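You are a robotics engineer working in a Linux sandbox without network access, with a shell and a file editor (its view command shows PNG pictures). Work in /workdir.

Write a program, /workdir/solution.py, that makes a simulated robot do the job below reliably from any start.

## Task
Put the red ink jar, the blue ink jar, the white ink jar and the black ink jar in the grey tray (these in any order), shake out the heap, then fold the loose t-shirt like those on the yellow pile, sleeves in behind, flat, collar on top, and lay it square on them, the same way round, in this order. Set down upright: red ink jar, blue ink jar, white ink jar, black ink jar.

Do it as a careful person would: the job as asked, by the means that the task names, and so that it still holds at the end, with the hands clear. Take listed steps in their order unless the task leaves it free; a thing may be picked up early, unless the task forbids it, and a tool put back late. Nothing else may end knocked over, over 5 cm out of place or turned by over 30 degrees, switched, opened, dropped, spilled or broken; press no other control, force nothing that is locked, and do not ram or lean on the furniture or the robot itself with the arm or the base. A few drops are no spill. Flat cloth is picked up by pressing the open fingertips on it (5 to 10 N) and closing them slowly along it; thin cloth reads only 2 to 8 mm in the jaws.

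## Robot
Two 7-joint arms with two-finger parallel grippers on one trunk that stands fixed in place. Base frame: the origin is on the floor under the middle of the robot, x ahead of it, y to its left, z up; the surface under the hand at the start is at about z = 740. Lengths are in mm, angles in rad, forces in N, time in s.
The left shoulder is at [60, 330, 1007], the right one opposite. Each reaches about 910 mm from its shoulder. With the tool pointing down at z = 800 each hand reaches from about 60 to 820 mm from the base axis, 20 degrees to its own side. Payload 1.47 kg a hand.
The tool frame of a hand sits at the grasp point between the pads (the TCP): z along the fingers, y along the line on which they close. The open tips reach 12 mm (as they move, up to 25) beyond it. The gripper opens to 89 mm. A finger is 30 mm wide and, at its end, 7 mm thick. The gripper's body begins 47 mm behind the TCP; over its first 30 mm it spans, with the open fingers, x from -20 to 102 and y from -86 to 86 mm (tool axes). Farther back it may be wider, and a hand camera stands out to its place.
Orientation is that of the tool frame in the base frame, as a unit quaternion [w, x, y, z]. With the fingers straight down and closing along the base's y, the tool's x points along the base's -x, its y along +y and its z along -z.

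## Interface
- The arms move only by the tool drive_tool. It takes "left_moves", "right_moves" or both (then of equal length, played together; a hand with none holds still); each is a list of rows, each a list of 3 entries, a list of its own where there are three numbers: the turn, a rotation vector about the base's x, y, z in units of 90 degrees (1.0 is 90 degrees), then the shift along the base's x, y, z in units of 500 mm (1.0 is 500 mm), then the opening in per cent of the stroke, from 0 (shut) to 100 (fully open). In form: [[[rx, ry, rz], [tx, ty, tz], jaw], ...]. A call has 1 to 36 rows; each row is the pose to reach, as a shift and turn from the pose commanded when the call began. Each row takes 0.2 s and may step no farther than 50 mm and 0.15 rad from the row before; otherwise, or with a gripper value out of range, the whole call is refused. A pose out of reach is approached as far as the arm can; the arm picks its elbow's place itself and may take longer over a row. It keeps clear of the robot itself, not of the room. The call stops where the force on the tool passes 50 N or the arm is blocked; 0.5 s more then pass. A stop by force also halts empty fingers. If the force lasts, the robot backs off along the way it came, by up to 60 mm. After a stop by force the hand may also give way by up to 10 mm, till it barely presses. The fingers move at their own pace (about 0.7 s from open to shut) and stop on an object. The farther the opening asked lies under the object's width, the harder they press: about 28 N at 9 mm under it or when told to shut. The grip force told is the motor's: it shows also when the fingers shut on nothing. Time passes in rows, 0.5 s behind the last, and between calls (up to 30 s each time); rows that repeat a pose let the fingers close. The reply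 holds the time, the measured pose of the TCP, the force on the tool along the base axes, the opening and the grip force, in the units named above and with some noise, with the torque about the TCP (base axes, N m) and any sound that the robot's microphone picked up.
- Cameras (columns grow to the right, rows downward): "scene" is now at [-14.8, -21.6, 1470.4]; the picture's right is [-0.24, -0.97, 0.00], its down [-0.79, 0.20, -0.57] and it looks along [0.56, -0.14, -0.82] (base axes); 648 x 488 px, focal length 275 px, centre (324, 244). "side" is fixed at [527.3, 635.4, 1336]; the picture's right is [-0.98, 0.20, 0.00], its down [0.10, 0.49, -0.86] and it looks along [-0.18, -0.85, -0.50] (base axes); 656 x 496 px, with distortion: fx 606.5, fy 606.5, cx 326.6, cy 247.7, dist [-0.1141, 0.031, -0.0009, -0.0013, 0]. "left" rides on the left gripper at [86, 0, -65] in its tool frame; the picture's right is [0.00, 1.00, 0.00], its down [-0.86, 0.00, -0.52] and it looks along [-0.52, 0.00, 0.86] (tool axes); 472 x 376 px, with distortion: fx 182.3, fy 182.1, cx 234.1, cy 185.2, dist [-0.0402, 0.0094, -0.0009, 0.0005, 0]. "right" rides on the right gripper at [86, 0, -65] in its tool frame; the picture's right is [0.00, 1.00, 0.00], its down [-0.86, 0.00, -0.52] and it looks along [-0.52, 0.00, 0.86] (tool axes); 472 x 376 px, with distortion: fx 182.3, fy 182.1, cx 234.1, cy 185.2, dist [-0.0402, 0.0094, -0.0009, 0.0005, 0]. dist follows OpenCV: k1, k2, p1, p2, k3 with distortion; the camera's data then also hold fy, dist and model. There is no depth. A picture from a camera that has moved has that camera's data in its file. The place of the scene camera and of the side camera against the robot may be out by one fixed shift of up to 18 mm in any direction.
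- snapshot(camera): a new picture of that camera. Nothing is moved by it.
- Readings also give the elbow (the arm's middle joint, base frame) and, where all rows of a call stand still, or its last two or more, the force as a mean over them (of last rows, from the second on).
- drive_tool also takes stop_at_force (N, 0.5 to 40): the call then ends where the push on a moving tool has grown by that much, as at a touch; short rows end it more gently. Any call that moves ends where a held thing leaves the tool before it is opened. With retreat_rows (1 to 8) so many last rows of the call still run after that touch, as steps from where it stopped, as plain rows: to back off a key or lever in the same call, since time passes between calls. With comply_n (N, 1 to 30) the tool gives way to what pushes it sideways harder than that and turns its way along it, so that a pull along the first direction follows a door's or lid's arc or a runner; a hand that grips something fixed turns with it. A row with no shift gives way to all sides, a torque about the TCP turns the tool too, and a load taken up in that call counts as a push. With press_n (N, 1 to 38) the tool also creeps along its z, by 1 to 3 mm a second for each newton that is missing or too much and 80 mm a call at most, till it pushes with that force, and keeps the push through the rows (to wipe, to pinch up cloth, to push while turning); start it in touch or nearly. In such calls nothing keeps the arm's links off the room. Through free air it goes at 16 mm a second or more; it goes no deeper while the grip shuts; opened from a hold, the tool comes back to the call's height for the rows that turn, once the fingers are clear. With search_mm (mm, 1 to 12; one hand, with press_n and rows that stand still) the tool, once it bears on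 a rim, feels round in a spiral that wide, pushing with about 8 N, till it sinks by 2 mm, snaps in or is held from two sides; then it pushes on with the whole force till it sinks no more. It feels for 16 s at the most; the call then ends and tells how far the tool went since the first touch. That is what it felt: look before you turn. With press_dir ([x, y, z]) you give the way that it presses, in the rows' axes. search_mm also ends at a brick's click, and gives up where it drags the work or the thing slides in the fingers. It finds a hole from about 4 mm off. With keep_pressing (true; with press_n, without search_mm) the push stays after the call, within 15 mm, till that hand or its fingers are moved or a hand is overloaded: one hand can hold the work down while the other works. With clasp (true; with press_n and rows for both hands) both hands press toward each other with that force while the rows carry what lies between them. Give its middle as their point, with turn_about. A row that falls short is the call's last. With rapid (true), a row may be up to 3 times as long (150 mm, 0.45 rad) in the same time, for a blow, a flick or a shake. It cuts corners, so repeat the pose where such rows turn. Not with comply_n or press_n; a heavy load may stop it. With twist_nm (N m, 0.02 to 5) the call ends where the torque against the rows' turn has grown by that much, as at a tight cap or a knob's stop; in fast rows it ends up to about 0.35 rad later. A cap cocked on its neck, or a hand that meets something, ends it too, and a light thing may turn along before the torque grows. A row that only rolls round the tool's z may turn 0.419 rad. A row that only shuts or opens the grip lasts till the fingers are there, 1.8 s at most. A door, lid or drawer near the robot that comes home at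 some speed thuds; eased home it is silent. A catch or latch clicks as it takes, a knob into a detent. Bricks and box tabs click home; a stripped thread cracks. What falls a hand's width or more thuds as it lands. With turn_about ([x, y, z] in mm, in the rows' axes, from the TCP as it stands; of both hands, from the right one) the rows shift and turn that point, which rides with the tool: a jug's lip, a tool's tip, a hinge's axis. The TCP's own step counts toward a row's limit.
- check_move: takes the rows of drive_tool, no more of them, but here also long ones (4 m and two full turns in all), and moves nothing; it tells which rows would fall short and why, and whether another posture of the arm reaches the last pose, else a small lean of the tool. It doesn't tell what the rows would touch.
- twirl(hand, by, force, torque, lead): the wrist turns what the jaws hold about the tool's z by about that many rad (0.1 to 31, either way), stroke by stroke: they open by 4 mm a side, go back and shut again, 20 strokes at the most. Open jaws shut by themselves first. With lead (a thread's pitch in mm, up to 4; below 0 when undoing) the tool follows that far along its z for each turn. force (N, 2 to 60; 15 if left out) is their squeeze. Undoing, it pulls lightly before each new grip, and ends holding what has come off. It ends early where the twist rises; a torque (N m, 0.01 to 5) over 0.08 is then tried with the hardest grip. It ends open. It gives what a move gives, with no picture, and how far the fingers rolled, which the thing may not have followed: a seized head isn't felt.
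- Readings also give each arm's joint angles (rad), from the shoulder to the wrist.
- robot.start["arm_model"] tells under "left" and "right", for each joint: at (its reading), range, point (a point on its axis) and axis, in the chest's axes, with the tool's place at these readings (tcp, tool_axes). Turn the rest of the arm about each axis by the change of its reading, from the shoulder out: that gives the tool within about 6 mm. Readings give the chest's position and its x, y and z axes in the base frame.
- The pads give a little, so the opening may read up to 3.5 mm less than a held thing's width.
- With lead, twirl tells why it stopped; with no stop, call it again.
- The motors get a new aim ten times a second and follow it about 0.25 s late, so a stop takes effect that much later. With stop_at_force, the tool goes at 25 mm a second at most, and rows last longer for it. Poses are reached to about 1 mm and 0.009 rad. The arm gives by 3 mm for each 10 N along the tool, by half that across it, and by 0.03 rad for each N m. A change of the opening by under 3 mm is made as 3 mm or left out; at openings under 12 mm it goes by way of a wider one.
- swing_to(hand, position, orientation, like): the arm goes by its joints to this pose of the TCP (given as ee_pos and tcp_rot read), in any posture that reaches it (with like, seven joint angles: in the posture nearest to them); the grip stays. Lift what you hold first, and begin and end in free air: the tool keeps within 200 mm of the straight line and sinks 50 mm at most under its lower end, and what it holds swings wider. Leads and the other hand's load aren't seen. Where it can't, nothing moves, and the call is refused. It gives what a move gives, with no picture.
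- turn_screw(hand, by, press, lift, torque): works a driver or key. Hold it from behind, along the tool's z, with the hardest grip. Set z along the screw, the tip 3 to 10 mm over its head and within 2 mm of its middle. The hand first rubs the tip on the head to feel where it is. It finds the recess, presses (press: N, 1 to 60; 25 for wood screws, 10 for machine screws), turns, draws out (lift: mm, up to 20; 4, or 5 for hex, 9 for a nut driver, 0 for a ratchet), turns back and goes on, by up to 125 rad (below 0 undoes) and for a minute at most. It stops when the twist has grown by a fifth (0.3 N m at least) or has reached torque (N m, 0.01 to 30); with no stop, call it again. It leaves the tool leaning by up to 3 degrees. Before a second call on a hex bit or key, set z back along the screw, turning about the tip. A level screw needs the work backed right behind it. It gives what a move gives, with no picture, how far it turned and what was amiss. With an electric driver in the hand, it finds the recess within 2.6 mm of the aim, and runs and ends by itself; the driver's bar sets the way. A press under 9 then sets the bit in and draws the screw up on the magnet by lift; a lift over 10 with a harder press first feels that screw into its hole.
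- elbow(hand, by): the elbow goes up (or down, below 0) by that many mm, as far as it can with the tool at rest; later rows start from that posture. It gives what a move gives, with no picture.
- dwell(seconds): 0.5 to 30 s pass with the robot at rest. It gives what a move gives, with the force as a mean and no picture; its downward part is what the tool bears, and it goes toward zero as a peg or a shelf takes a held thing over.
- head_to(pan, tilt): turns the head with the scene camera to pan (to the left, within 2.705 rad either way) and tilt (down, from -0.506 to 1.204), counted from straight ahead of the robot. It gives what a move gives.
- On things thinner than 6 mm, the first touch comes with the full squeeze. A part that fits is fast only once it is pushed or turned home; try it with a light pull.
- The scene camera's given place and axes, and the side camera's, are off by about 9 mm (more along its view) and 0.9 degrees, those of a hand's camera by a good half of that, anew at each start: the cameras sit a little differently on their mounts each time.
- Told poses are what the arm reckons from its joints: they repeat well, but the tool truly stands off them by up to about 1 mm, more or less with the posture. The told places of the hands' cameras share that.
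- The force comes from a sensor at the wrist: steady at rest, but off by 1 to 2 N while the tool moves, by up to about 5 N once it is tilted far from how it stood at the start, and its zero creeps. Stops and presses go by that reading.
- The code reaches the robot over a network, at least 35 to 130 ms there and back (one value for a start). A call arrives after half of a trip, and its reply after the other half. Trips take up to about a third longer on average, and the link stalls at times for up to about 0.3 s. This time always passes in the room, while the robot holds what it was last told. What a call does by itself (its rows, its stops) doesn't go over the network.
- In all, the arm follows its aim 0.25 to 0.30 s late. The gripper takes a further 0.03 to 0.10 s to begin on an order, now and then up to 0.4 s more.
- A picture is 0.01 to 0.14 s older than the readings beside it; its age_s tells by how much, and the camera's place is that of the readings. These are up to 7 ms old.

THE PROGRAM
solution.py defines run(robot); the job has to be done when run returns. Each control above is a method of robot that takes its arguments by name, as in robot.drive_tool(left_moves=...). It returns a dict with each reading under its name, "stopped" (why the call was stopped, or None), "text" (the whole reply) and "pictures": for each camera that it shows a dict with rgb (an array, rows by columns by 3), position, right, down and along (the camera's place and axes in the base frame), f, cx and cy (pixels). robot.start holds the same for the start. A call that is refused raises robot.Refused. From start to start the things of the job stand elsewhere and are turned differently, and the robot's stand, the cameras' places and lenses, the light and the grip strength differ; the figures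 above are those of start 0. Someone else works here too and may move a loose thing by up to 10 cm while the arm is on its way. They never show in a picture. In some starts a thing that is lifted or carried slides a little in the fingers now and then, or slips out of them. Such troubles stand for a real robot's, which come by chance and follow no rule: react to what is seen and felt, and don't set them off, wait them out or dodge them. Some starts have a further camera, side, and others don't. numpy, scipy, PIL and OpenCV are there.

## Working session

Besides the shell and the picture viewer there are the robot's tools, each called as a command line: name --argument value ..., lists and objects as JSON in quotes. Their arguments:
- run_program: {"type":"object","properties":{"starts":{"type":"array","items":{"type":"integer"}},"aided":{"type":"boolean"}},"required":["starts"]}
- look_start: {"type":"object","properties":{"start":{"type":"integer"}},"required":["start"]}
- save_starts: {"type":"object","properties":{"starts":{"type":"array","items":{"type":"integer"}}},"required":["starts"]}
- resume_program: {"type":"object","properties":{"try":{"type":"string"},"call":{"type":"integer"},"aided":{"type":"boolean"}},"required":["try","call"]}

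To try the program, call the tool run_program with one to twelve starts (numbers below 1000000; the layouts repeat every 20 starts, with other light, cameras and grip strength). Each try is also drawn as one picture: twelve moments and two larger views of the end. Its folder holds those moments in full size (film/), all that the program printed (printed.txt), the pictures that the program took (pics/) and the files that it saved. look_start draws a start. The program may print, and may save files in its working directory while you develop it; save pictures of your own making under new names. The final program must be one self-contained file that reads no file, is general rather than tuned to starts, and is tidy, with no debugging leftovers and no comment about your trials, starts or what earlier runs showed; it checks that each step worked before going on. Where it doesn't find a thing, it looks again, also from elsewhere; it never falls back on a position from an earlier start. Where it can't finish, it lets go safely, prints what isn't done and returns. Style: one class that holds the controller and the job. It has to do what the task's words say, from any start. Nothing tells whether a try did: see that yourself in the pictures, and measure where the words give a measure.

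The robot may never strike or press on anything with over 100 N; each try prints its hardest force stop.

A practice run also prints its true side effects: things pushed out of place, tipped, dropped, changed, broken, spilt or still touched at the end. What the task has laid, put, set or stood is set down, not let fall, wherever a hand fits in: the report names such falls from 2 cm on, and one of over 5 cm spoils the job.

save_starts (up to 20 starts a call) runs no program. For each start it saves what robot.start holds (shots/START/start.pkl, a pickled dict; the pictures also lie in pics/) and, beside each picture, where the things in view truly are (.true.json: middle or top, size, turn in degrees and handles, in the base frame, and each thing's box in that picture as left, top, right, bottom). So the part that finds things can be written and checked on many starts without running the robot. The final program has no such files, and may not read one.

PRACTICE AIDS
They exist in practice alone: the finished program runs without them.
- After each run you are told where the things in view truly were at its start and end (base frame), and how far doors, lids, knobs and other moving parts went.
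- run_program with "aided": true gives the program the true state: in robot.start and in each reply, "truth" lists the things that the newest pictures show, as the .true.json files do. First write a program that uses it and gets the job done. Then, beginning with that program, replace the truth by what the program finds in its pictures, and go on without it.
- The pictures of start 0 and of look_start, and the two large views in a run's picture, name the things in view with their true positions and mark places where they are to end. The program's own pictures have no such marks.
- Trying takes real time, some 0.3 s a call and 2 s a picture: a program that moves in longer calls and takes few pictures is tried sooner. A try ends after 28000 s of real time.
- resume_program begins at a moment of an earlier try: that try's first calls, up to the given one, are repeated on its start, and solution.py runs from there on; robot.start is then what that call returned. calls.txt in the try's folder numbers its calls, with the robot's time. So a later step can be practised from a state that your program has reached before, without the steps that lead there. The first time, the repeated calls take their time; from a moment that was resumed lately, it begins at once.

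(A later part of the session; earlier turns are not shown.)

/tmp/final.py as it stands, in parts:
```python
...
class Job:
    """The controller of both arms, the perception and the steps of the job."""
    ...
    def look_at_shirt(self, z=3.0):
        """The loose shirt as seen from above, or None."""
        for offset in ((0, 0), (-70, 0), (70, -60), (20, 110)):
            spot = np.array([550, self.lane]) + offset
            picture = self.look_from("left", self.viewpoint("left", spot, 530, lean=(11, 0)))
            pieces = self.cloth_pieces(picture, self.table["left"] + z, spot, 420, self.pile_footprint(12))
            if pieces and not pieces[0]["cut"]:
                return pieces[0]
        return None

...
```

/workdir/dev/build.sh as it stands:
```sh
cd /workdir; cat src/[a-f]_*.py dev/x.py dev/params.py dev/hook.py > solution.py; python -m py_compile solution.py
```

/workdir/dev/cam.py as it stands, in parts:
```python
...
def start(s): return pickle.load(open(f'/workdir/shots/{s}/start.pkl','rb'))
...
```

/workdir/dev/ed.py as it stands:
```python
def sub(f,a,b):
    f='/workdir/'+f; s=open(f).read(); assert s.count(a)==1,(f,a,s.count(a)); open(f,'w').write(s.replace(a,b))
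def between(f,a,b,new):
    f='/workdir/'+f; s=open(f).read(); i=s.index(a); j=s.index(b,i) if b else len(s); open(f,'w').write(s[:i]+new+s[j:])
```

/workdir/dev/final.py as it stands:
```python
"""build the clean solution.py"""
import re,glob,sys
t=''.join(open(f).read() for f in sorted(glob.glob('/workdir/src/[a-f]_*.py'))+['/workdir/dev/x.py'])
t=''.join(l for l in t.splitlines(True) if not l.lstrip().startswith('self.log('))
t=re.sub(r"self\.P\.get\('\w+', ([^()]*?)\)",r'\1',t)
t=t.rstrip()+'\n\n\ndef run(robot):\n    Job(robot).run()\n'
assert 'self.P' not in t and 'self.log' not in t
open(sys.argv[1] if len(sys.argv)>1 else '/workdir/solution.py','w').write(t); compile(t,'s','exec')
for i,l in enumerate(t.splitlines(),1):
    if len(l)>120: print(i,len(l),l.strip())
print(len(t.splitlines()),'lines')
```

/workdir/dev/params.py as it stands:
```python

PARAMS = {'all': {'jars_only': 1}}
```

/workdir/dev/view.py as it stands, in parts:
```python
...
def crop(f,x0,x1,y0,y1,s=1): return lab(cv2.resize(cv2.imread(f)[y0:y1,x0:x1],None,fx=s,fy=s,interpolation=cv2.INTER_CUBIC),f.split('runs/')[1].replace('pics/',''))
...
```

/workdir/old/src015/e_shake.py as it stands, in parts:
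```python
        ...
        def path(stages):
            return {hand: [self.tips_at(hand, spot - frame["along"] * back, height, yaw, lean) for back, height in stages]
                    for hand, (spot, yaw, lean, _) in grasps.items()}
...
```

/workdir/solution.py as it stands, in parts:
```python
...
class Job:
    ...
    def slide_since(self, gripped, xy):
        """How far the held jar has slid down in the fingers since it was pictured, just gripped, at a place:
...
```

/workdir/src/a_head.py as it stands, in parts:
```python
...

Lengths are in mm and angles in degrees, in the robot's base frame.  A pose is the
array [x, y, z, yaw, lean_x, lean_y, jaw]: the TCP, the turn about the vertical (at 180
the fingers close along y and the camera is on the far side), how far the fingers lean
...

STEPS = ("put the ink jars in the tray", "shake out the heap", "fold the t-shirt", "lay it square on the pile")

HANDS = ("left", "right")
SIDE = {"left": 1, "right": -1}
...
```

```bash
cd /workdir; for d in runs/030_*; do echo $d; grep -E " slid | JAR |ERROR|Error" $d/log.txt | awk '{ if ($3=="slid") printf "%s ", $4; else print $0}' | cut -c1-200; done; grep -E "SLIDE| slid " runs/030_start137/log.txt | cut -c1-150 | head -64
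```

```text
runs/030_start137
0 0 0 0 0 0 0 0 [77.5 w126]   JAR True 3.9 33
0 0 0 0 0 0 0 0 [113.2 w196]   JAR True 3.8 33
0 0 0 0 0 0 0 0 [147.8 w261]   JAR True 3.8 33
0 0 0 0 0 0 0 0 [179.3 w327]   JAR True 3.8 33
runs/030_start4
0 0 0 0 0 0 0 0 [74.8 w128]   JAR True 3.8 33
0 0 0 0 0 0 0 0 [108.0 w191]   JAR True 3.8 33
0 0 0 0 0 0 0 0 [143.0 w259]   JAR True 3.8 33
0 0 0 0 0 0 0 0 [174.7 w325]   JAR True 4.1 33
runs/030_start82
0 0 0 0 0 0 0 0 [80.4 w130]   JAR True 3.9 33
0 0 0 0 0 0 0 0 [116.2 w200]   JAR True 3.9 33
0 0 0 0 0 0 0 0 [150.9 w266]   JAR True 4.3 33
0 0 0 0 0 0 0 0 [186.0 w338]   JAR True 4.1 33
runs/030_start9
0 0 0 0 0 0 0 0 [79.3 w131]   JAR True 3.9 33
0 0 0 0 0 0 0 0 [112.8 w202]   JAR True 4.1 33
0 0 0 0 0 0 0 0 [146.7 w268]   JAR True 4.0 33
0 0 0 0 0 0 0 0 [179.5 w334]   JAR True 4.0 33
[67.2 w102]   SLIDE [0.97, 0.94, 0.88, 0.75, 0.53, 0.54, 0.41, 0.24, 0.27]
[67.2 w102]   slid 0 0.0 [('blu', [448.0, -316.0, 807.0], 1)]
[68.2 w105]   SLIDE [0.96, 0.94, 0.88, 0.74, 0.53, 0.53, 0.41, 0.22, 0.24]
[68.2 w105]   slid 0 0.14 [('blu', [472.0, -315.0, 807.0], 1)]
[69.3 w107]   SLIDE [0.96, 0.93, 0.87, 0.73, 0.5, 0.44, 0.25, 0.02, -0.07]
[69.3 w107]   slid 0 0.29 [('blu', [496.0, -315.0, 808.0], 1)]
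[70.3 w110]   SLIDE [0.96, 0.93, 0.86, 0.71, 0.46, 0.37, 0.18, -0.04, -0.11]
[70.3 w110]   slid 0 0.43 [('blu', [520.0, -316.0, 807.0], 1)]
[71.4 w113]   SLIDE [0.96, 0.93, 0.86, 0.72, 0.48, 0.42, 0.24, 0.02, -0.03]
[71.4 w113]   slid 0 0.57 [('blu', [544.0, -316.0, 807.0], 1)]
[72.5 w116]   SLIDE [0.95, 0.92, 0.86, 0.72, 0.48, 0.43, 0.26, 0.03, -0.02]
[72.5 w116]   slid 0 0.71 [('blu', [567.0, -315.0, 808.0], 1)]
[73.5 w118]   SLIDE [0.95, 0.92, 0.86, 0.72, 0.48, 0.44, 0.26, 0.03, -0.02]
[73.5 w118]   slid 0 0.86 [('blu', [590.0, -315.0, 807.0], 1)]
[74.6 w121]   SLIDE [0.95, 0.92, 0.86, 0.72, 0.47, 0.42, 0.24, 0.01, -0.03]
[74.6 w121]   slid 0 1.0 [('blu', [614.0, -315.0, 808.0], 1)]
[102.6 w168]   SLIDE [0.95, 0.92, 0.87, 0.77, 0.65, 0.62, 0.54, 0.47, 0.43]
[102.6 w168]   slid 0 0.0 [('red', [447.0, -234.0, 808.0], 0)]
[103.6 w171]   SLIDE [0.96, 0.94, 0.88, 0.78, 0.65, 0.62, 0.54, 0.45, 0.42]
[103.6 w171]   slid 0 0.14 [('red', [470.0, -235.0, 807.0], 0)]
[104.7 w174]   SLIDE [0.96, 0.94, 0.88, 0.78, 0.65, 0.59, 0.48, 0.38, 0.3]
[104.7 w174]   slid 0 0.29 [('red', [494.0, -237.0, 807.0], 0)]
[105.9 w177]   SLIDE [0.97, 0.94, 0.88, 0.78, 0.66, 0.61, 0.51, 0.41, 0.35]
[105.9 w177]   slid 0 0.43 [('red', [517.0, -237.0, 808.0], 0)]
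[107.0 w180]   SLIDE [0.97, 0.94, 0.89, 0.78, 0.67, 0.62, 0.53, 0.43, 0.36]
[107.0 w180]   slid 0 0.57 [('red', [540.0, -238.0, 807.0], 0)]
[108.1 w183]   SLIDE [0.97, 0.94, 0.89, 0.79, 0.67, 0.63, 0.54, 0.43, 0.37]
[108.1 w183]   slid 0 0.71 [('red', [564.0, -239.0, 807.0], 0)]
[109.1 w187]   SLIDE [0.97, 0.94, 0.89, 0.79, 0.68, 0.65, 0.55, 0.44, 0.38]
[109.1 w187]   slid 0 0.86 [('red', [587.0, -240.0, 807.0], 0)]
[110.2 w190]   SLIDE [0.97, 0.95, 0.89, 0.79, 0.68, 0.65, 0.56, 0.46, 0.4]
[110.2 w190]   slid 0 1.0 [('red', [610.0, -241.0, 807.0], 0)]
[137.1 w235]   SLIDE [0.99, 0.95, 0.87, 0.67, 0.37, 0.39, 0.25, 0.06, 0.11]
[137.1 w235]   slid 0 0.0 [('bla', [375.0, -316.0, 807.0], 0)]
[138.1 w238]   SLIDE [0.99, 0.95, 0.86, 0.66, 0.36, 0.4, 0.28, 0.1, 0.16]
[138.1 w238]   slid 0 0.14 [('bla', [398.0, -316.0, 807.0], 0)]
[139.2 w241]   SLIDE [0.99, 0.95, 0.87, 0.68, 0.38, 0.4, 0.27, 0.08, 0.13]
[139.2 w241]   slid 0 0.29 [('bla', [423.0, -315.0, 808.0], 0)]
[140.2 w244]   SLIDE [0.99, 0.95, 0.86, 0.66, 0.36, 0.41, 0.31, 0.15, 0.22]
[140.2 w244]   slid 0 0.43 [('bla', [446.0, -315.0, 807.0], 0)]
[141.5 w247]   SLIDE [0.98, 0.94, 0.85, 0.64, 0.32, 0.38, 0.27, 0.08, 0.16]
[141.5 w247]   slid 0 0.57 [('bla', [470.0, -315.0, 808.0], 0)]
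[142.6 w250]   SLIDE [0.98, 0.93, 0.84, 0.63, 0.28, 0.19, -0.05, -0.35, -0.39]
[142.6 w250]   slid 0 0.71 [('bla', [494.0, -315.0, 807.0], 0)]
[143.8 w253]   SLIDE [0.98, 0.93, 0.84, 0.62, 0.28, 0.25, 0.05, -0.21, -0.21]
[143.8 w253]   slid 0 0.86 [('bla', [518.0, -315.0, 808.0], 0)]
[144.8 w255]   SLIDE [0.96, 0.92, 0.82, 0.6, 0.26, 0.27, 0.1, -0.15, -0.1]
[144.8 w255]   slid 0 1.0 [('bla', [542.0, -315.0, 807.0], 0)]
[168.7 w301]   SLIDE [0.95, 0.92, 0.88, 0.77, 0.59, 0.38, 0.2, 0.1, -0.01]
[168.7 w301]   slid 0 0.0 [('whi', [375.0, -236.0, 807.0], 0)]
[169.8 w304]   SLIDE [0.95, 0.93, 0.88, 0.78, 0.59, 0.38, 0.2, 0.1, 0.0]
[169.8 w304]   slid 0 0.14 [('whi', [400.0, -237.0, 807.0], 0)]
[170.8 w307]   SLIDE [0.94, 0.92, 0.87, 0.77, 0.58, 0.36, 0.18, 0.07, -0.02]
[170.8 w307]   slid 0 0.29 [('whi', [424.0, -238.0, 808.0], 0)]
[171.9 w310]   SLIDE [0.95, 0.92, 0.87, 0.76, 0.56, 0.34, 0.16, 0.06, -0.04]
[171.9 w310]   slid 0 0.43 [('whi', [448.0, -239.0, 807.0], 0)]
[173.0 w313]   SLIDE [0.94, 0.92, 0.86, 0.75, 0.55, 0.33, 0.13, 0.02, -0.07]
[173.0 w313]   slid 0 0.57 [('whi', [471.0, -240.0, 808.0], 0)]
[174.2 w316]   SLIDE [0.94, 0.92, 0.87, 0.76, 0.49, 0.23, 0.06, -0.03, -0.12]
[174.2 w316]   slid 0 0.71 [('whi', [495.0, -242.0, 808.0], 0)]
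[175.2 w319]   SLIDE [0.96, 0.93, 0.87, 0.73, 0.42, 0.19, 0.04, -0.01, -0.11]
[175.2 w319]   slid 0 0.86 [('whi', [519.0, -243.0, 807.0], 0)]
[176.3 w322]   SLIDE [0.94, 0.9, 0.84, 0.69, 0.39, 0.16, 0.0, -0.06, -0.15]
[176.3 w322]   slid 0 1.0 [('whi', [542.0, -244.0, 807.0], 0)]
```

```bash
cd /workdir; python - <<'EOF'
import sys,json,glob,numpy as np; sys.path.insert(0,'/workdir'); import os; os.chdir('/tmp')
import solution as S; from PIL import Image
J=S.Job.__new__(S.Job); J.table={'right':739.8}; J.log=print
def load(f):
    p=json.load(open(f[:-4]+'.json')); p['rgb']=np.array(Image.open(f).convert('RGB')); p['mount']=np.zeros(6); p['position']=np.array(p['position']); return p
slid=load('/workdir/runs/029_start137/pics/082_right.png'); J.snapshot=lambda c:slid
refs=[f for f in sorted(glob.glob('/workdir/runs/030_start137/pics/*_right.png')) if load(f)['position'][2]<870]
print([(f[-13:],load(f)['position']) for f in refs])
print(J.slide_since(load(refs[1]),np.array([447.,-234.])))
EOF
echo 'PARAMS = {}' > dev/params.py; python dev/final.py; cp solution.py old/final_031.py; cp -r src old/src031; cp dev/x.py old/src031/; md5sum solution.py; sed -n '/def slide_since/,/def jar_stands_at/p' solution.py
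```

```text
[('056_right.png', array([ 515.2, -261.2,  862. ])), ('097_right.png', array([ 514.4, -292.2,  862.4])), ('138_right.png', array([ 443.2, -373.5,  862.3])), ('177_right.png', array([ 436.1, -176.1,  862. ]))]
  SLIDE [0.48, 0.5, 0.53, 0.58, 0.67, 0.76, 0.87, 0.87, 0.76]
18
1341 lines
d416ca0a0be4bface2dbf51045f7c703  solution.py
    def slide_since(self, gripped, xy):
        """How far the held jar has slid down in the fingers since it was pictured, just gripped, at a place:
        the shift at which its lid and the side that faces the camera look most as they did then."""
        facing = self.bearing(np.subtract(gripped["position"][:2], xy)) + np.arange(-45, 46, 3)
        rings = [(radius, 0) for radius in np.arange(-12, JAR_RADIUS)] + [(JAR_RADIUS, down) for down in range(42)]
        surface = np.array([[[*(xy + radius * self.heading(angle)), self.table["right"] + LID_HEIGHT - down]
                             for angle in facing] for radius, down in rings])

        def look(picture, slide):
            pixels = self.project(gripped, surface - [0, 0, slide])
            return cv2.remap(np.float32(picture["rgb"]), np.float32(pixels), None, cv2.INTER_LINEAR).ravel()

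        then, now = look(gripped, 0), self.snapshot("right")
        return max(range(28), key=lambda slide: np.corrcoef(then, look(now, slide))[0, 1])

    def carry_jar(self, xy, slot, others):
        """Carry the jar low to a slot of the tray and set it down by touch; take it back if it is held up or
        touches too high.  After each short leg, the hand rises by as much as the jar has slid in the fingers,
        so that its foot keeps clear of the rim.  True if it got there."""
        hand, way, level = "right", slot - xy, self.aim["right"][2]
        in_the_way = any(np.linalg.norm(xy + way * np.clip((place - xy) @ way / (way @ way), 0, 1) - place) < 50
                         for place in others)
        up = self.shifted(hand, dz=LID_HEIGHT + 2 if in_the_way else TRAY_RIM - 1)
        gripped, slid = self.snapshot(hand), 0

        def go_along(part):
            goal = up + [*(way * part), slid, 0, 0, 0, 0]
            return self.move({hand: [self.shifted(hand, dz=goal[2] - self.aim[hand][2]), goal]}, 35)

        for part in np.linspace(0, 1, 2 + int(np.linalg.norm(way) / JAR_LEG)):
            carried = go_along(part) and self.holds_jar()
            if not carried:
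                break
            slid = self.slide_since(gripped, xy)
        carried = carried and self.lower_jar(level - 14) < level + slid + 15
        if not carried and self.holds_jar():
            go_along(0)
            self.lower_jar(level - 14)
        carried = carried and self.holds_jar()
        self.move({hand: [self.shifted(hand, jaw=58)]})
        return carried

    def jar_stands_at(self, xy):
```

```bash
cd /workdir; for d in runs/024_* runs/028_*; do echo $d $(stat -c %y $d/solution.py | cut -c12-19) $(stat -c %y $d/film.png | cut -c12-19) $(ls -l --time-style=+%T $d/pics | awk 'NR>1{print $6}' | sort | sed -n '1p;$p' | tr '\n' ' ') $(tail -1 $d/calls.txt); done; stat -c %y old/final_024.py; for f in runs/022*/log.txt; do tail -1 $f | cut -c1-20; done; nproc
```

```text
runs/024_start120 02:18:35 00:00:00 00:00:00 00:00:00 235 365.7 s drive_tool
runs/024_start121 02:18:33 00:00:00 00:00:00 00:00:00 606 1050.1 s drive_tool
runs/024_start122 02:18:35 00:00:00 00:00:00 00:00:00 291 460.7 s drive_tool
runs/024_start123 02:18:34 00:00:00 00:00:00 00:00:00 235 387.5 s drive_tool
runs/024_start124 02:19:33 00:00:00 00:00:00 00:00:00 260 430.9 s drive_tool
runs/024_start125 02:18:35 00:00:00 00:00:00 00:00:00 235 371.6 s drive_tool
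runs/024_start126 02:19:33 00:00:00 00:00:00 00:00:00 260 400.1 s drive_tool
runs/024_start127 02:19:33 00:00:00 00:00:00 00:00:00 249 403.5 s drive_tool
runs/024_start128 02:18:35 00:00:00 00:00:00 00:00:00 244 392.1 s drive_tool
runs/024_start129 02:19:35 00:00:00 00:00:00 00:00:00 252 413.6 s drive_tool
runs/024_start130 02:19:34 00:00:00 00:00:00 00:00:00 235 383.6 s drive_tool
runs/024_start131 02:19:31 00:00:00 00:00:00 00:00:00 315 507.4 s drive_tool
runs/028_start132 05:10:36 00:00:00 00:00:00 00:00:00 235 366.7 s drive_tool
runs/028_start133 05:10:35 00:00:00 00:00:00 00:00:00 249 394.5 s drive_tool
runs/028_start134 05:11:35 00:00:00 00:00:00 00:00:00 249 407.5 s drive_tool
runs/028_start135 05:11:29 00:00:00 00:00:00 00:00:00 235 378.4 s drive_tool
runs/028_start136 05:11:35 00:00:00 00:00:00 00:00:00 235 364.5 s drive_tool
runs/028_start137 05:11:34 00:00:00 00:00:00 00:00:00 259 386.7 s drive_tool
runs/028_start138 05:11:34 00:00:00 00:00:00 00:00:00 235 373.6 s drive_tool
runs/028_start139 05:11:28 00:00:00 00:00:00 00:00:00 249 380.2 s drive_tool
runs/028_start140 05:10:35 00:00:00 00:00:00 00:00:00 235 365.2 s drive_tool
runs/028_start141 05:10:35 00:00:00 00:00:00 00:00:00 246 394.7 s drive_tool
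runs/028_start144 05:10:34 00:00:00 00:00:00 00:00:00 249 399.8 s drive_tool
runs/028_start146 05:10:34 00:00:00 00:00:00 00:00:00 249 394.0 s drive_tool
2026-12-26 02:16:35.483809081 +0000
[675.3 w6865]     sw
[1020.6 w9839]     s
[941.7 w9659]     sw
[962.6 w10127]     s
[668.9 w6815]     sw
[813.3 w8664]     sw
[1150.8 w11448]     
[694.1 w7060]     sw
[626.2 w6248]     sw
[899.8 w9785]     sw
[791.4 w8141]     sw
[1013.5 w10383]     
2
```

```bash
cd /workdir; python - <<'EOF'
import sys; sys.path.insert(0,'dev')
from ed import sub
sub('src/e_shake.py','''        """The loose shirt as seen from above, or None."""
''','''        """The loose shirt as seen from above; None if it is not found, or if the time for the job is up."""
        if self.state["time_s"] - self.robot.start["time_s"] > TIME_LIMIT:
            return None
''')
sub('src/a_head.py','''"lay it square on the pile")
''','''"lay it square on the pile")
TIME_LIMIT = 650.0
''')
sub('src/a_head.py','Lengths are in mm and angles in degrees, in the robot\'s base frame.  A pose is the\narray','Lengths are in mm, times in s and angles in degrees, in the robot\'s base frame.  A pose is the\narray')
EOF
python dev/final.py; cp solution.py old/final_031.py; rm -r old/src031; cp -r src old/src031; cp dev/x.py old/src031/; md5sum solution.py; diff old/final_028.py solution.py | head -30; python -c "
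import pickle; print(pickle.load(open('/workdir/shots/0/start.pkl','rb'))['time_s'])"
```

```text
1344 lines
5f51bce1cbbb369063aac426bd059412  solution.py
3c3
< Lengths are in mm and angles in degrees, in the robot's base frame.  A pose is the
---
> Lengths are in mm, times in s and angles in degrees, in the robot's base frame.  A pose is the
13a14
> TIME_LIMIT = 650.0
29a31
> JAR_LEG = 25.0
557a560,574
>     def slide_since(self, gripped, xy):
>         """How far the held jar has slid down in the fingers since it was pictured, just gripped, at a place:
>         the shift at which its lid and the side that faces the camera look most as they did then."""
>         facing = self.bearing(np.subtract(gripped["position"][:2], xy)) + np.arange(-45, 46, 3)
>         rings = [(radius, 0) for radius in np.arange(-12, JAR_RADIUS)] + [(JAR_RADIUS, down) for down in range(42)]
>         surface = np.array([[[*(xy + radius * self.heading(angle)), self.table["right"] + LID_HEIGHT - down]
>                              for angle in facing] for radius, down in rings])
> 
>         def look(picture, slide):
>             pixels = self.project(gripped, surface - [0, 0, slide])
>             return cv2.remap(np.float32(picture["rgb"]), np.float32(pixels), None, cv2.INTER_LINEAR).ravel()
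> 
>         then, now = look(gripped, 0), self.snapshot("right")
>         return max(range(28), key=lambda slide: np.corrcoef(then, look(now, slide))[0, 1])
> 
559,560c576,578
<         """Carry the jar low to a slot of the tray and set it down by touch; take it back if it is held up
<         or touches too high.  True if it got there."""
---
>         """Carry the jar low to a slot of the tray and set it down by touch; take it back if it is held up or
>         touches too high.  After each short leg, the hand rises by as much as the jar has slid in the fingers,
0.0
```

run_program --starts '[142,143,145,147,148,149,150,151,152,153,154,155]'

```text
start 142: the program ran to its end; ended at 395 s after 299 calls; force stops 0; side effects: none; picture: runs/031_start142/film.png
truly, at the start (base frame, mm): red ink jar middle [446.0, -232.0, 774.0], turned -178.0 degrees; jar tray top [577.0, -268.0, 753.0], turned -88.0 degrees; blue ink jar middle [448.0, -311.0, 774.0], turned -138.0 degrees; white ink jar middle [374.0, -234.0, 774.0], turned -98.0 degrees; black ink jar middle [376.0, -314.0, 774.0], turned -58.0 degrees; yellow t-shirt middle [539.0, 93.0, 772.0], its own corners (two of the hem, then the upper outer ends) [[460.0, 89.0, 741.0], [532.0, 97.0, 741.0], [588.0, -5.0, 741.0], [484.0, 170.0, 741.0]], the middle of its top edge [623.0, 71.0, 745.0], 21% lying open; jar board middle [497.0, -270.0, 744.0], turned -88.0 degrees; grey tray middle [577.0, -268.0, 761.0], turned -88.0 degrees
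truly, at the end (base frame, mm): red ink jar middle [611.0, -229.0, 778.0], turned -178.0 degrees; jar tray top [577.0, -268.0, 753.0], turned -88.0 degrees; blue ink jar middle [614.0, -300.0, 778.0], turned -139.0 degrees; white ink jar middle [542.0, -234.0, 778.0], turned -98.0 degrees; black ink jar middle [544.0, -301.0, 778.0], turned -58.0 degrees; yellow t-shirt middle [509.0, 396.0, 795.0], its own corners (two of the hem, then the upper outer ends) [[589.0, 453.0, 789.0], [584.0, 348.0, 787.0], [526.0, 324.0, 793.0], [525.0, 426.0, 788.0]], the middle of its top edge [630.0, 381.0, 782.0], 28% lying open; folded yellow t-shirt middle [508.0, 402.0, 771.0], turned -93.0 degrees; jar board middle [497.0, -270.0, 744.0], turned -88.0 degrees; folded yellow t-shirt middle [518.0, 402.0, 750.0], turned -95.0 degrees; grey tray middle [577.0, -268.0, 761.0], turned -88.0 degrees

start 143: the program ran to its end; ended at 404 s after 299 calls; force stops 0; side effects: none; picture: runs/031_start143/film.png
truly, at the start (base frame, mm): red ink jar middle [442.0, -215.0, 774.0], turned 174.0 degrees; jar tray top [567.0, -268.0, 753.0], turned -96.0 degrees; blue ink jar middle [434.0, -294.0, 774.0], turned -146.0 degrees; white ink jar middle [370.0, -208.0, 774.0], turned -106.0 degrees; black ink jar middle [363.0, -287.0, 774.0], turned -66.0 degrees; yellow t-shirt middle [539.0, 93.0, 772.0], its own corners (two of the hem, then the upper outer ends) [[460.0, 89.0, 741.0], [532.0, 97.0, 741.0], [588.0, -5.0, 741.0], [484.0, 170.0, 741.0]], the middle of its top edge [623.0, 71.0, 745.0], 21% lying open; jar board middle [488.0, -260.0, 744.0], turned -96.0 degrees; grey tray middle [567.0, -268.0, 761.0], turned -96.0 degrees
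truly, at the end (base frame, mm): red ink jar middle [606.0, -244.0, 778.0], turned 174.0 degrees; jar tray top [568.0, -268.0, 753.0], turned -96.0 degrees; blue ink jar middle [599.0, -315.0, 778.0], turned -146.0 degrees; white ink jar middle [538.0, -235.0, 778.0], turned -106.0 degrees; black ink jar middle [529.0, -307.0, 778.0], turned -66.0 degrees; yellow t-shirt middle [483.0, 418.0, 795.0], its own corners (two of the hem, then the upper outer ends) [[544.0, 489.0, 793.0], [570.0, 385.0, 784.0], [504.0, 371.0, 790.0], [493.0, 479.0, 792.0]], the middle of its top edge [601.0, 436.0, 775.0], 28% lying open; folded yellow t-shirt middle [483.0, 419.0, 771.0], turned -79.0 degrees; jar board middle [488.0, -260.0, 744.0], turned -96.0 degrees; folded yellow t-shirt middle [494.0, 431.0, 750.0], turned -82.0 degrees; grey tray middle [568.0, -268.0, 761.0], turned -96.0 degrees

start 145: the program ran to its end; ended at 402 s after 299 calls; force stops 0; side effects: none; picture: runs/031_start145/film.png
truly, at the start (base frame, mm): red ink jar middle [446.0, -219.0, 774.0], turned 177.0 degrees; jar tray top [573.0, -266.0, 753.0], turned -93.0 degrees; blue ink jar middle [441.0, -299.0, 774.0], turned -143.0 degrees; white ink jar middle [374.0, -215.0, 774.0], turned -103.0 degrees; black ink jar middle [369.0, -294.0, 774.0], turned -63.0 degrees; yellow t-shirt middle [539.0, 93.0, 772.0], its own corners (two of the hem, then the upper outer ends) [[460.0, 89.0, 741.0], [532.0, 97.0, 741.0], [588.0, -5.0, 741.0], [484.0, 170.0, 741.0]], the middle of its top edge [623.0, 71.0, 745.0], 21% lying open; jar board middle [493.0, -262.0, 744.0], turned -93.0 degrees; grey tray middle [573.0, -266.0, 761.0], turned -93.0 degrees
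truly, at the end (base frame, mm): red ink jar middle [612.0, -232.0, 778.0], turned 177.0 degrees; jar tray top [573.0, -266.0, 753.0], turned -93.0 degrees; blue ink jar middle [607.0, -303.0, 778.0], turned -143.0 degrees; white ink jar middle [541.0, -230.0, 778.0], turned -106.0 degrees; black ink jar middle [538.0, -298.0, 778.0], turned -63.0 degrees; yellow t-shirt middle [506.0, 418.0, 795.0], its own corners (two of the hem, then the upper outer ends) [[587.0, 472.0, 786.0], [567.0, 373.0, 790.0], [540.0, 358.0, 803.0], [533.0, 439.0, 786.0]], the middle of its top edge [622.0, 402.0, 766.0], 29% lying open; folded yellow t-shirt middle [502.0, 421.0, 771.0], turned -95.0 degrees; jar board middle [493.0, -262.0, 744.0], turned -93.0 degrees; grey tray middle [573.0, -266.0, 761.0], turned -93.0 degrees; folded yellow t-shirt middle [512.0, 419.0, 750.0], turned -98.0 degrees

start 147: the program ran to its end; ended at 492 s after 343 calls; force stops 0; side effects: none; picture: runs/031_start147/film.png
truly, at the start (base frame, mm): red ink jar middle [437.0, -247.0, 774.0], turned -178.0 degrees; jar tray top [569.0, -283.0, 753.0], turned -88.0 degrees; blue ink jar middle [440.0, -327.0, 774.0], turned -138.0 degrees; white ink jar middle [365.0, -249.0, 774.0], turned -98.0 degrees; black ink jar middle [368.0, -329.0, 774.0], turned -58.0 degrees; yellow t-shirt middle [533.0, 75.0, 772.0], its own corners (two of the hem, then the upper outer ends) [[612.0, 80.0, 741.0], [540.0, 71.0, 741.0], [484.0, 173.0, 741.0], [588.0, -2.0, 741.0]], the middle of its top edge [449.0, 97.0, 745.0], 20% lying open; jar board middle [489.0, -285.0, 744.0], turned -88.0 degrees; grey tray middle [569.0, -283.0, 761.0], turned -88.0 degrees
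truly, at the end (base frame, mm): red ink jar middle [603.0, -247.0, 778.0], turned -176.0 degrees; jar tray top [569.0, -283.0, 753.0], turned -88.0 degrees; blue ink jar middle [607.0, -321.0, 778.0], turned -138.0 degrees; white ink jar middle [533.0, -251.0, 778.0], turned -98.0 degrees; black ink jar middle [535.0, -318.0, 778.0], turned -58.0 degrees; yellow t-shirt middle [488.0, 433.0, 797.0], its own corners (two of the hem, then the upper outer ends) [[538.0, 505.0, 789.0], [567.0, 408.0, 788.0], [523.0, 396.0, 809.0], [538.0, 483.0, 791.0]], the middle of its top edge [607.0, 465.0, 780.0], 28% lying open; folded yellow t-shirt middle [491.0, 432.0, 771.0], turned -73.0 degrees; jar board middle [489.0, -285.0, 744.0], turned -88.0 degrees; grey tray middle [569.0, -283.0, 761.0], turned -88.0 degrees; folded yellow t-shirt middle [500.0, 443.0, 750.0], turned -76.0 degrees

start 148: the program ran to its end; ended at 461 s after 325 calls; force stops 0; side effects: none; picture: runs/031_start148/film.png
truly, at the start (base frame, mm): red ink jar middle [437.0, -246.0, 774.0], turned -174.0 degrees; jar tray top [570.0, -272.0, 753.0], turned -84.0 degrees; blue ink jar middle [445.0, -326.0, 774.0], turned -134.0 degrees; white ink jar middle [365.0, -254.0, 774.0], turned -94.0 degrees; black ink jar middle [374.0, -333.0, 774.0], turned -54.0 degrees; yellow t-shirt middle [539.0, 93.0, 772.0], its own corners (two of the hem, then the upper outer ends) [[460.0, 89.0, 741.0], [532.0, 97.0, 741.0], [588.0, -5.0, 741.0], [484.0, 170.0, 741.0]], the middle of its top edge [623.0, 71.0, 745.0], 21% lying open; jar board middle [491.0, -281.0, 744.0], turned -84.0 degrees; grey tray middle [570.0, -272.0, 761.0], turned -84.0 degrees
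truly, at the end (base frame, mm): red ink jar middle [603.0, -233.0, 778.0], turned -174.0 degrees; jar tray top [570.0, -272.0, 753.0], turned -84.0 degrees; blue ink jar middle [608.0, -301.0, 778.0], turned -128.0 degrees; white ink jar middle [530.0, -241.0, 778.0], turned -94.0 degrees; black ink jar middle [539.0, -308.0, 778.0], turned -54.0 degrees; yellow t-shirt middle [506.0, 428.0, 795.0], its own corners (two of the hem, then the upper outer ends) [[595.0, 494.0, 787.0], [580.0, 370.0, 798.0], [507.0, 354.0, 798.0], [530.0, 470.0, 790.0]], the middle of its top edge [622.0, 413.0, 785.0], 28% lying open; folded yellow t-shirt middle [508.0, 432.0, 771.0], turned -89.0 degrees; jar board middle [491.0, -281.0, 744.0], turned -84.0 degrees; grey tray middle [570.0, -272.0, 761.0], turned -84.0 degrees; folded yellow t-shirt middle [518.0, 436.0, 750.0], turned -91.0 degrees

start 149: the program ran to its end; ended at 425 s after 316 calls; force stops 0; side effects: none; picture: runs/031_start149/film.png
truly, at the start (base frame, mm): red ink jar middle [395.0, -291.0, 774.0], turned -174.0 degrees; jar tray top [528.0, -317.0, 753.0], turned -84.0 degrees; blue ink jar middle [403.0, -370.0, 774.0], turned -134.0 degrees; white ink jar middle [323.0, -298.0, 774.0], turned -94.0 degrees; black ink jar middle [332.0, -378.0, 774.0], turned -54.0 degrees; yellow t-shirt middle [483.0, 25.0, 772.0], its own corners (two of the hem, then the upper outer ends) [[562.0, 30.0, 741.0], [490.0, 21.0, 741.0], [434.0, 123.0, 741.0], [538.0, -52.0, 741.0]], the middle of its top edge [399.0, 47.0, 745.0], 20% lying open; grey tray middle [528.0, -317.0, 761.0], turned -84.0 degrees; jar board middle [449.0, -326.0, 744.0], turned -84.0 degrees
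truly, at the end (base frame, mm): red ink jar middle [561.0, -278.0, 778.0], turned -174.0 degrees; jar tray top [529.0, -317.0, 753.0], turned -84.0 degrees; blue ink jar middle [567.0, -347.0, 778.0], turned -134.0 degrees; white ink jar middle [489.0, -288.0, 778.0], turned -94.0 degrees; black ink jar middle [497.0, -356.0, 778.0], turned -53.0 degrees; yellow t-shirt middle [433.0, 372.0, 797.0], its own corners (two of the hem, then the upper outer ends) [[511.0, 446.0, 786.0], [485.0, 338.0, 786.0], [452.0, 312.0, 806.0], [478.0, 429.0, 792.0]], the middle of its top edge [562.0, 361.0, 778.0], 29% lying open; folded yellow t-shirt middle [443.0, 374.0, 771.0], turned -87.0 degrees; folded yellow t-shirt middle [454.0, 380.0, 750.0], turned -90.0 degrees; grey tray middle [529.0, -317.0, 761.0], turned -84.0 degrees; jar board middle [449.0, -326.0, 744.0], turned -84.0 degrees; striped hand towel middle [773.0, 463.0, 757.0], its own corners [[722.0, 362.0, 743.0], [702.0, 505.0, 741.0], [814.0, 498.0, 791.0], [842.0, 423.0, 741.0]], 36% lying open

start 150: the program ran to its end; ended at 433 s after 310 calls; force stops 0; side effects: none; picture: runs/031_start150/film.png
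truly, at the start (base frame, mm): red ink jar middle [446.0, -243.0, 774.0], turned -169.0 degrees; jar tray top [581.0, -257.0, 753.0], turned -79.0 degrees; blue ink jar middle [462.0, -321.0, 774.0], turned -129.0 degrees; white ink jar middle [376.0, -257.0, 774.0], turned -89.0 degrees; black ink jar middle [391.0, -335.0, 774.0], turned -49.0 degrees; yellow t-shirt middle [539.0, 93.0, 772.0], its own corners (two of the hem, then the upper outer ends) [[460.0, 89.0, 741.0], [532.0, 97.0, 741.0], [588.0, -5.0, 741.0], [484.0, 170.0, 741.0]], the middle of its top edge [623.0, 71.0, 745.0], 21% lying open; jar board middle [503.0, -272.0, 744.0], turned -79.0 degrees; grey tray middle [581.0, -257.0, 761.0], turned -79.0 degrees
truly, at the end (base frame, mm): red ink jar middle [608.0, -214.0, 778.0], turned -169.0 degrees; jar tray top [582.0, -257.0, 753.0], turned -79.0 degrees; blue ink jar middle [624.0, -285.0, 778.0], turned -129.0 degrees; white ink jar middle [542.0, -231.0, 778.0], turned -88.0 degrees; black ink jar middle [553.0, -296.0, 778.0], turned -49.0 degrees; yellow t-shirt middle [502.0, 414.0, 796.0], its own corners (two of the hem, then the upper outer ends) [[571.0, 473.0, 788.0], [570.0, 362.0, 787.0], [529.0, 354.0, 806.0], [524.0, 460.0, 790.0]], the middle of its top edge [623.0, 423.0, 774.0], 28% lying open; folded yellow t-shirt middle [504.0, 415.0, 771.0], turned -84.0 degrees; jar board middle [503.0, -272.0, 744.0], turned -79.0 degrees; folded yellow t-shirt middle [516.0, 424.0, 750.0], turned -86.0 degrees; grey tray middle [582.0, -257.0, 761.0], turned -79.0 degrees

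start 151: the program ran to its end; ended at 432 s after 313 calls; force stops 0; side effects: none; picture: runs/031_start151/film.png
truly, at the start (base frame, mm): red ink jar middle [442.0, -227.0, 774.0], turned -176.0 degrees; jar tray top [574.0, -258.0, 753.0], turned -86.0 degrees; blue ink jar middle [447.0, -306.0, 774.0], turned -136.0 degrees; white ink jar middle [370.0, -231.0, 774.0], turned -96.0 degrees; black ink jar middle [375.0, -311.0, 774.0], turned -56.0 degrees; yellow t-shirt middle [533.0, 75.0, 772.0], its own corners (two of the hem, then the upper outer ends) [[612.0, 79.0, 741.0], [540.0, 71.0, 741.0], [484.0, 173.0, 741.0], [588.0, -2.0, 741.0]], the middle of its top edge [449.0, 97.0, 745.0], 20% lying open; jar board middle [495.0, -263.0, 744.0], turned -86.0 degrees; grey tray middle [574.0, -258.0, 761.0], turned -86.0 degrees
truly, at the end (base frame, mm): red ink jar middle [608.0, -223.0, 778.0], turned -176.0 degrees; jar tray top [575.0, -258.0, 753.0], turned -86.0 degrees; blue ink jar middle [615.0, -299.0, 778.0], turned -137.0 degrees; white ink jar middle [539.0, -229.0, 778.0], turned -97.0 degrees; black ink jar middle [544.0, -302.0, 778.0], turned -57.0 degrees; yellow t-shirt middle [483.0, 436.0, 797.0], its own corners (two of the hem, then the upper outer ends) [[566.0, 485.0, 796.0], [555.0, 371.0, 786.0], [480.0, 408.0, 790.0], [532.0, 493.0, 793.0]], the middle of its top edge [594.0, 420.0, 791.0], 26% lying open; folded yellow t-shirt middle [487.0, 437.0, 771.0], turned -94.0 degrees; jar board middle [495.0, -263.0, 744.0], turned -86.0 degrees; grey tray middle [575.0, -258.0, 761.0], turned -86.0 degrees; folded yellow t-shirt middle [497.0, 435.0, 750.0], turned -97.0 degrees

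start 152: the program ran to its end; ended at 609 s after 420 calls; force stops 0; side effects: none; picture: runs/031_start152/film.png
truly, at the start (base frame, mm): red ink jar middle [443.0, -224.0, 774.0], turned -174.0 degrees; jar tray top [577.0, -251.0, 753.0], turned -84.0 degrees; blue ink jar middle [452.0, -304.0, 774.0], turned -134.0 degrees; white ink jar middle [372.0, -231.0, 774.0], turned -94.0 degrees; black ink jar middle [380.0, -311.0, 774.0], turned -54.0 degrees; yellow t-shirt middle [539.0, 93.0, 772.0], its own corners (two of the hem, then the upper outer ends) [[460.0, 89.0, 741.0], [532.0, 97.0, 741.0], [588.0, -5.0, 741.0], [484.0, 170.0, 741.0]], the middle of its top edge [623.0, 71.0, 745.0], 21% lying open; jar board middle [497.0, -259.0, 744.0], turned -84.0 degrees; grey tray middle [577.0, -251.0, 761.0], turned -84.0 degrees
truly, at the end (base frame, mm): red ink jar middle [609.0, -217.0, 778.0], turned -175.0 degrees; jar tray top [577.0, -251.0, 753.0], turned -84.0 degrees; blue ink jar middle [619.0, -288.0, 778.0], turned -134.0 degrees; white ink jar middle [539.0, -220.0, 778.0], turned -94.0 degrees; black ink jar middle [548.0, -295.0, 778.0], turned -55.0 degrees; yellow t-shirt middle [500.0, 441.0, 797.0], its own corners (two of the hem, then the upper outer ends) [[569.0, 475.0, 787.0], [583.0, 396.0, 790.0], [508.0, 404.0, 801.0], [521.0, 484.0, 798.0]], the middle of its top edge [621.0, 439.0, 780.0], 27% lying open; folded yellow t-shirt middle [505.0, 437.0, 771.0], turned -88.0 degrees; jar board middle [497.0, -259.0, 744.0], turned -84.0 degrees; grey tray middle [577.0, -251.0, 761.0], turned -84.0 degrees; folded yellow t-shirt middle [515.0, 442.0, 750.0], turned -90.0 degrees

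start 153: the program ran to its end; ended at 416 s after 313 calls; force stops 0; side effects: none; picture: runs/031_start153/film.png
truly, at the start (base frame, mm): red ink jar middle [435.0, -222.0, 774.0], turned 178.0 degrees; jar tray top [563.0, -268.0, 753.0], turned -92.0 degrees; blue ink jar middle [431.0, -302.0, 774.0], turned -142.0 degrees; white ink jar middle [363.0, -219.0, 774.0], turned -102.0 degrees; black ink jar middle [359.0, -299.0, 774.0], turned -62.0 degrees; yellow t-shirt middle [533.0, 75.0, 772.0], its own corners (two of the hem, then the upper outer ends) [[612.0, 79.0, 741.0], [540.0, 71.0, 741.0], [484.0, 173.0, 741.0], [588.0, -2.0, 741.0]], the middle of its top edge [449.0, 97.0, 745.0], 20% lying open; jar board middle [483.0, -264.0, 744.0], turned -92.0 degrees; grey tray middle [563.0, -268.0, 761.0], turned -92.0 degrees
truly, at the end (base frame, mm): red ink jar middle [600.0, -233.0, 778.0], turned 178.0 degrees; jar tray top [563.0, -268.0, 753.0], turned -92.0 degrees; blue ink jar middle [595.0, -302.0, 778.0], turned -143.0 degrees; white ink jar middle [528.0, -231.0, 778.0], turned -102.0 degrees; black ink jar middle [526.0, -300.0, 778.0], turned -63.0 degrees; yellow t-shirt middle [493.0, 411.0, 796.0], its own corners (two of the hem, then the upper outer ends) [[588.0, 465.0, 788.0], [562.0, 355.0, 796.0], [518.0, 362.0, 798.0], [528.0, 432.0, 793.0]], the middle of its top edge [612.0, 398.0, 782.0], 28% lying open; folded yellow t-shirt middle [499.0, 409.0, 771.0], turned -98.0 degrees; jar board middle [483.0, -264.0, 744.0], turned -92.0 degrees; folded yellow t-shirt middle [509.0, 405.0, 750.0], turned -100.0 degrees; grey tray middle [563.0, -268.0, 761.0], turned -92.0 degrees

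start 154: the program ran to its end; ended at 426 s after 313 calls; force stops 0; side effects: none; picture: runs/031_start154/film.png
truly, at the start (base frame, mm): red ink jar middle [446.0, -252.0, 774.0], turned -178.0 degrees; jar tray top [578.0, -288.0, 753.0], turned -88.0 degrees; blue ink jar middle [449.0, -332.0, 774.0], turned -138.0 degrees; white ink jar middle [374.0, -254.0, 774.0], turned -98.0 degrees; black ink jar middle [377.0, -334.0, 774.0], turned -58.0 degrees; yellow t-shirt middle [533.0, 75.0, 772.0], its own corners (two of the hem, then the upper outer ends) [[612.0, 79.0, 741.0], [540.0, 71.0, 741.0], [484.0, 173.0, 741.0], [588.0, -2.0, 741.0]], the middle of its top edge [449.0, 97.0, 745.0], 20% lying open; jar board middle [498.0, -290.0, 744.0], turned -88.0 degrees; grey tray middle [578.0, -288.0, 761.0], turned -88.0 degrees
truly, at the end (base frame, mm): red ink jar middle [613.0, -252.0, 778.0], turned -178.0 degrees; jar tray top [578.0, -288.0, 753.0], turned -88.0 degrees; blue ink jar middle [614.0, -326.0, 778.0], turned -138.0 degrees; white ink jar middle [542.0, -254.0, 778.0], turned -98.0 degrees; black ink jar middle [543.0, -322.0, 778.0], turned -58.0 degrees; yellow t-shirt middle [489.0, 407.0, 796.0], its own corners (two of the hem, then the upper outer ends) [[560.0, 476.0, 785.0], [545.0, 386.0, 794.0], [527.0, 356.0, 795.0], [498.0, 421.0, 801.0]], the middle of its top edge [615.0, 423.0, 781.0], 28% lying open; folded yellow t-shirt middle [496.0, 413.0, 771.0], turned -79.0 degrees; jar board middle [498.0, -290.0, 744.0], turned -88.0 degrees; folded yellow t-shirt middle [507.0, 425.0, 750.0], turned -81.0 degrees; grey tray middle [578.0, -288.0, 761.0], turned -88.0 degrees

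start 155: the program ran to its end; ended at 388 s after 299 calls; force stops 0; side effects: none; picture: runs/031_start155/film.png
truly, at the start (base frame, mm): red ink jar middle [438.0, -229.0, 774.0], turned -175.0 degrees; jar tray top [571.0, -257.0, 753.0], turned -85.0 degrees; blue ink jar middle [445.0, -309.0, 774.0], turned -135.0 degrees; white ink jar middle [366.0, -236.0, 774.0], turned -95.0 degrees; black ink jar middle [374.0, -316.0, 774.0], turned -55.0 degrees; yellow t-shirt middle [539.0, 93.0, 772.0], its own corners (two of the hem, then the upper outer ends) [[460.0, 89.0, 741.0], [532.0, 97.0, 741.0], [588.0, -5.0, 741.0], [484.0, 170.0, 741.0]], the middle of its top edge [623.0, 71.0, 745.0], 21% lying open; jar board middle [491.0, -264.0, 744.0], turned -85.0 degrees; grey tray middle [571.0, -257.0, 761.0], turned -85.0 degrees
truly, at the end (base frame, mm): red ink jar middle [606.0, -218.0, 778.0], turned -175.0 degrees; jar tray top [571.0, -257.0, 753.0], turned -85.0 degrees; blue ink jar middle [610.0, -290.0, 778.0], turned -135.0 degrees; white ink jar middle [536.0, -227.0, 778.0], turned -95.0 degrees; black ink jar middle [542.0, -295.0, 778.0], turned -55.0 degrees; yellow t-shirt middle [506.0, 399.0, 797.0], its own corners (two of the hem, then the upper outer ends) [[564.0, 467.0, 798.0], [575.0, 353.0, 789.0], [525.0, 349.0, 806.0], [536.0, 423.0, 797.0]], the middle of its top edge [624.0, 382.0, 777.0], 27% lying open; folded yellow t-shirt middle [507.0, 400.0, 771.0], turned -89.0 degrees; jar board middle [491.0, -264.0, 744.0], turned -85.0 degrees; folded yellow t-shirt middle [517.0, 404.0, 750.0], turned -92.0 degrees; grey tray middle [571.0, -257.0, 761.0], turned -85.0 degrees
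```

```bash
cd /workdir; for d in runs/031_*; do echo $d $(cat $d/printed.txt | head -3); done; sh dev/build.sh; python dev/fin.py 031; cp /tmp/a.png /tmp/fin031.png; python dev/t_over.py $(cd runs; ls -d 031_*) 2>&1 | cut -c1-220 | tail -60; python dev/final.py; md5sum solution.py; python - <<'EOF'
from PIL import Image, ImageDraw; import glob
W=Image.new('RGB',(236*6,250*4))
for i,d in enumerate(sorted(glob.glob('/workdir/runs/031_*'))):
    f=sorted(glob.glob(d+'/pics/*_left.png'),key=lambda s:int(s.split('/')[-1].split('_')[0]))
    for j,x in enumerate((f[-1],f[-3])):
        im=Image.open(x).convert('RGB').crop((118,0,354,250)); ImageDraw.Draw(im).text((3,3),d[-3:],fill='cyan'); W.paste(im,((i%3*2+j)*236,i//3*250))
W.save('/tmp/b.png')
EOF
```

```text
runs/031_start142
runs/031_start143
runs/031_start145
runs/031_start147
runs/031_start148
runs/031_start149
runs/031_start150
runs/031_start151
runs/031_start152
runs/031_start153
runs/031_start154
runs/031_start155
031_start142 pile [179. 217.] after [188. 219.] shift [ 3. -6.] turn 1.6 out 8.6
031_start143 pile [188. 224.] after [196. 232.] shift [ 3. -4.] turn -0.2 out 7.6
031_start145 pile [185. 223.] after [192. 226.] shift [ 5. -6.] turn -1.5 out 9.1
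031_start147 pile [184. 223.] after [188. 233.] shift [-4. -4.] turn 1.3 out 10.2
031_start148 pile [183. 219.] after [193. 214.] shift [ 1. -7.] turn 0.0 out 6.3
031_start149 pile [181. 217.] after [189. 233.] shift [-1. -4.] turn 3.0 out 13.8
031_start150 pile [184. 222.] after [186. 231.] shift [0. 3.] turn 2.2 out 9.8
031_start151 pile [181. 216.] after [186. 217.] shift [4. 2.] turn 0.6 out 6.5
031_start152 pile [183. 221.] after [189. 226.] shift [-2. -5.] turn 0.2 out 7.9
031_start153 pile [185. 222.] after [192. 229.] shift [-2. -2.] turn -3.9 out 9.6
031_start154 pile [191. 231.] after [194. 247.] shift [ 4. -2.] turn 0.2 out 9.1
031_start155 pile [177. 214.] after [176. 213.] shift [-3. -2.] turn 1.6 out 4.0
031_start142 pile 176x211 top 182x220 | cam  -84 out  11.6 own   5.2 | cam   85 out   6.1 own   4.6 | far 12 near 1 aside -6
031_start143 pile 178x212 top 183x217 | cam  -90 out  11.8 own   5.2 | cam   80 out   3.0 own   6.3 | far 9 near 5 aside 2
031_start145 pile 177x212 top 178x219 | cam  -84 out   8.9 own   6.0 | cam   87 out   5.8 own   7.1 | far 10 near -0 aside -2
031_start147 pile 178x211 top 177x226 | cam  -92 out   1.5 own   3.9 | cam   77 out   8.9 own   5.4 | far 14 near 5 aside -2
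031_start148 pile 177x212 top 186x211 | cam  -85 out   9.5 own   4.7 | cam   84 out  11.6 own   7.3 | far 6 near -2 aside -7
031_start149 pile 177x211 top 183x229 | cam  -85 out   5.6 own   3.1 | cam   83 out   9.7 own   6.6 | far 16 near 10 aside -2
031_start150 pile 176x211 top 175x222 | cam  -88 out   4.8 own   3.5 | cam   81 out   3.5 own   5.4 | far 5 near 14 aside 3
031_start151 pile 176x210 top 180x214 | cam  -84 out  11.2 own   4.2 | cam   85 out   2.5 own   7.0 | far 2 near 7 aside 3
031_start152 pile 177x212 top 175x219 | cam  -87 out   5.0 own   8.1 | cam   83 out   5.7 own   4.9 | far 11 near 1 aside 0
031_start153 pile 177x210 top 181x220 | cam  -82 out   3.6 own   6.5 | cam   89 out  13.2 own   4.9 | far 12 near 4 aside -5
031_start154 pile 178x212 top 178x230 | cam  -90 out  10.1 own   4.6 | cam   78 out   3.0 own   7.8 | far 13 near 10 aside -5
031_start155 pile 176x210 top 172x217 | cam  -86 out   1.7 own   5.2 | cam   84 out   8.8 own   8.9 | far 8 near 4 aside -3
1344 lines
5f51bce1cbbb369063aac426bd059412  solution.py
```

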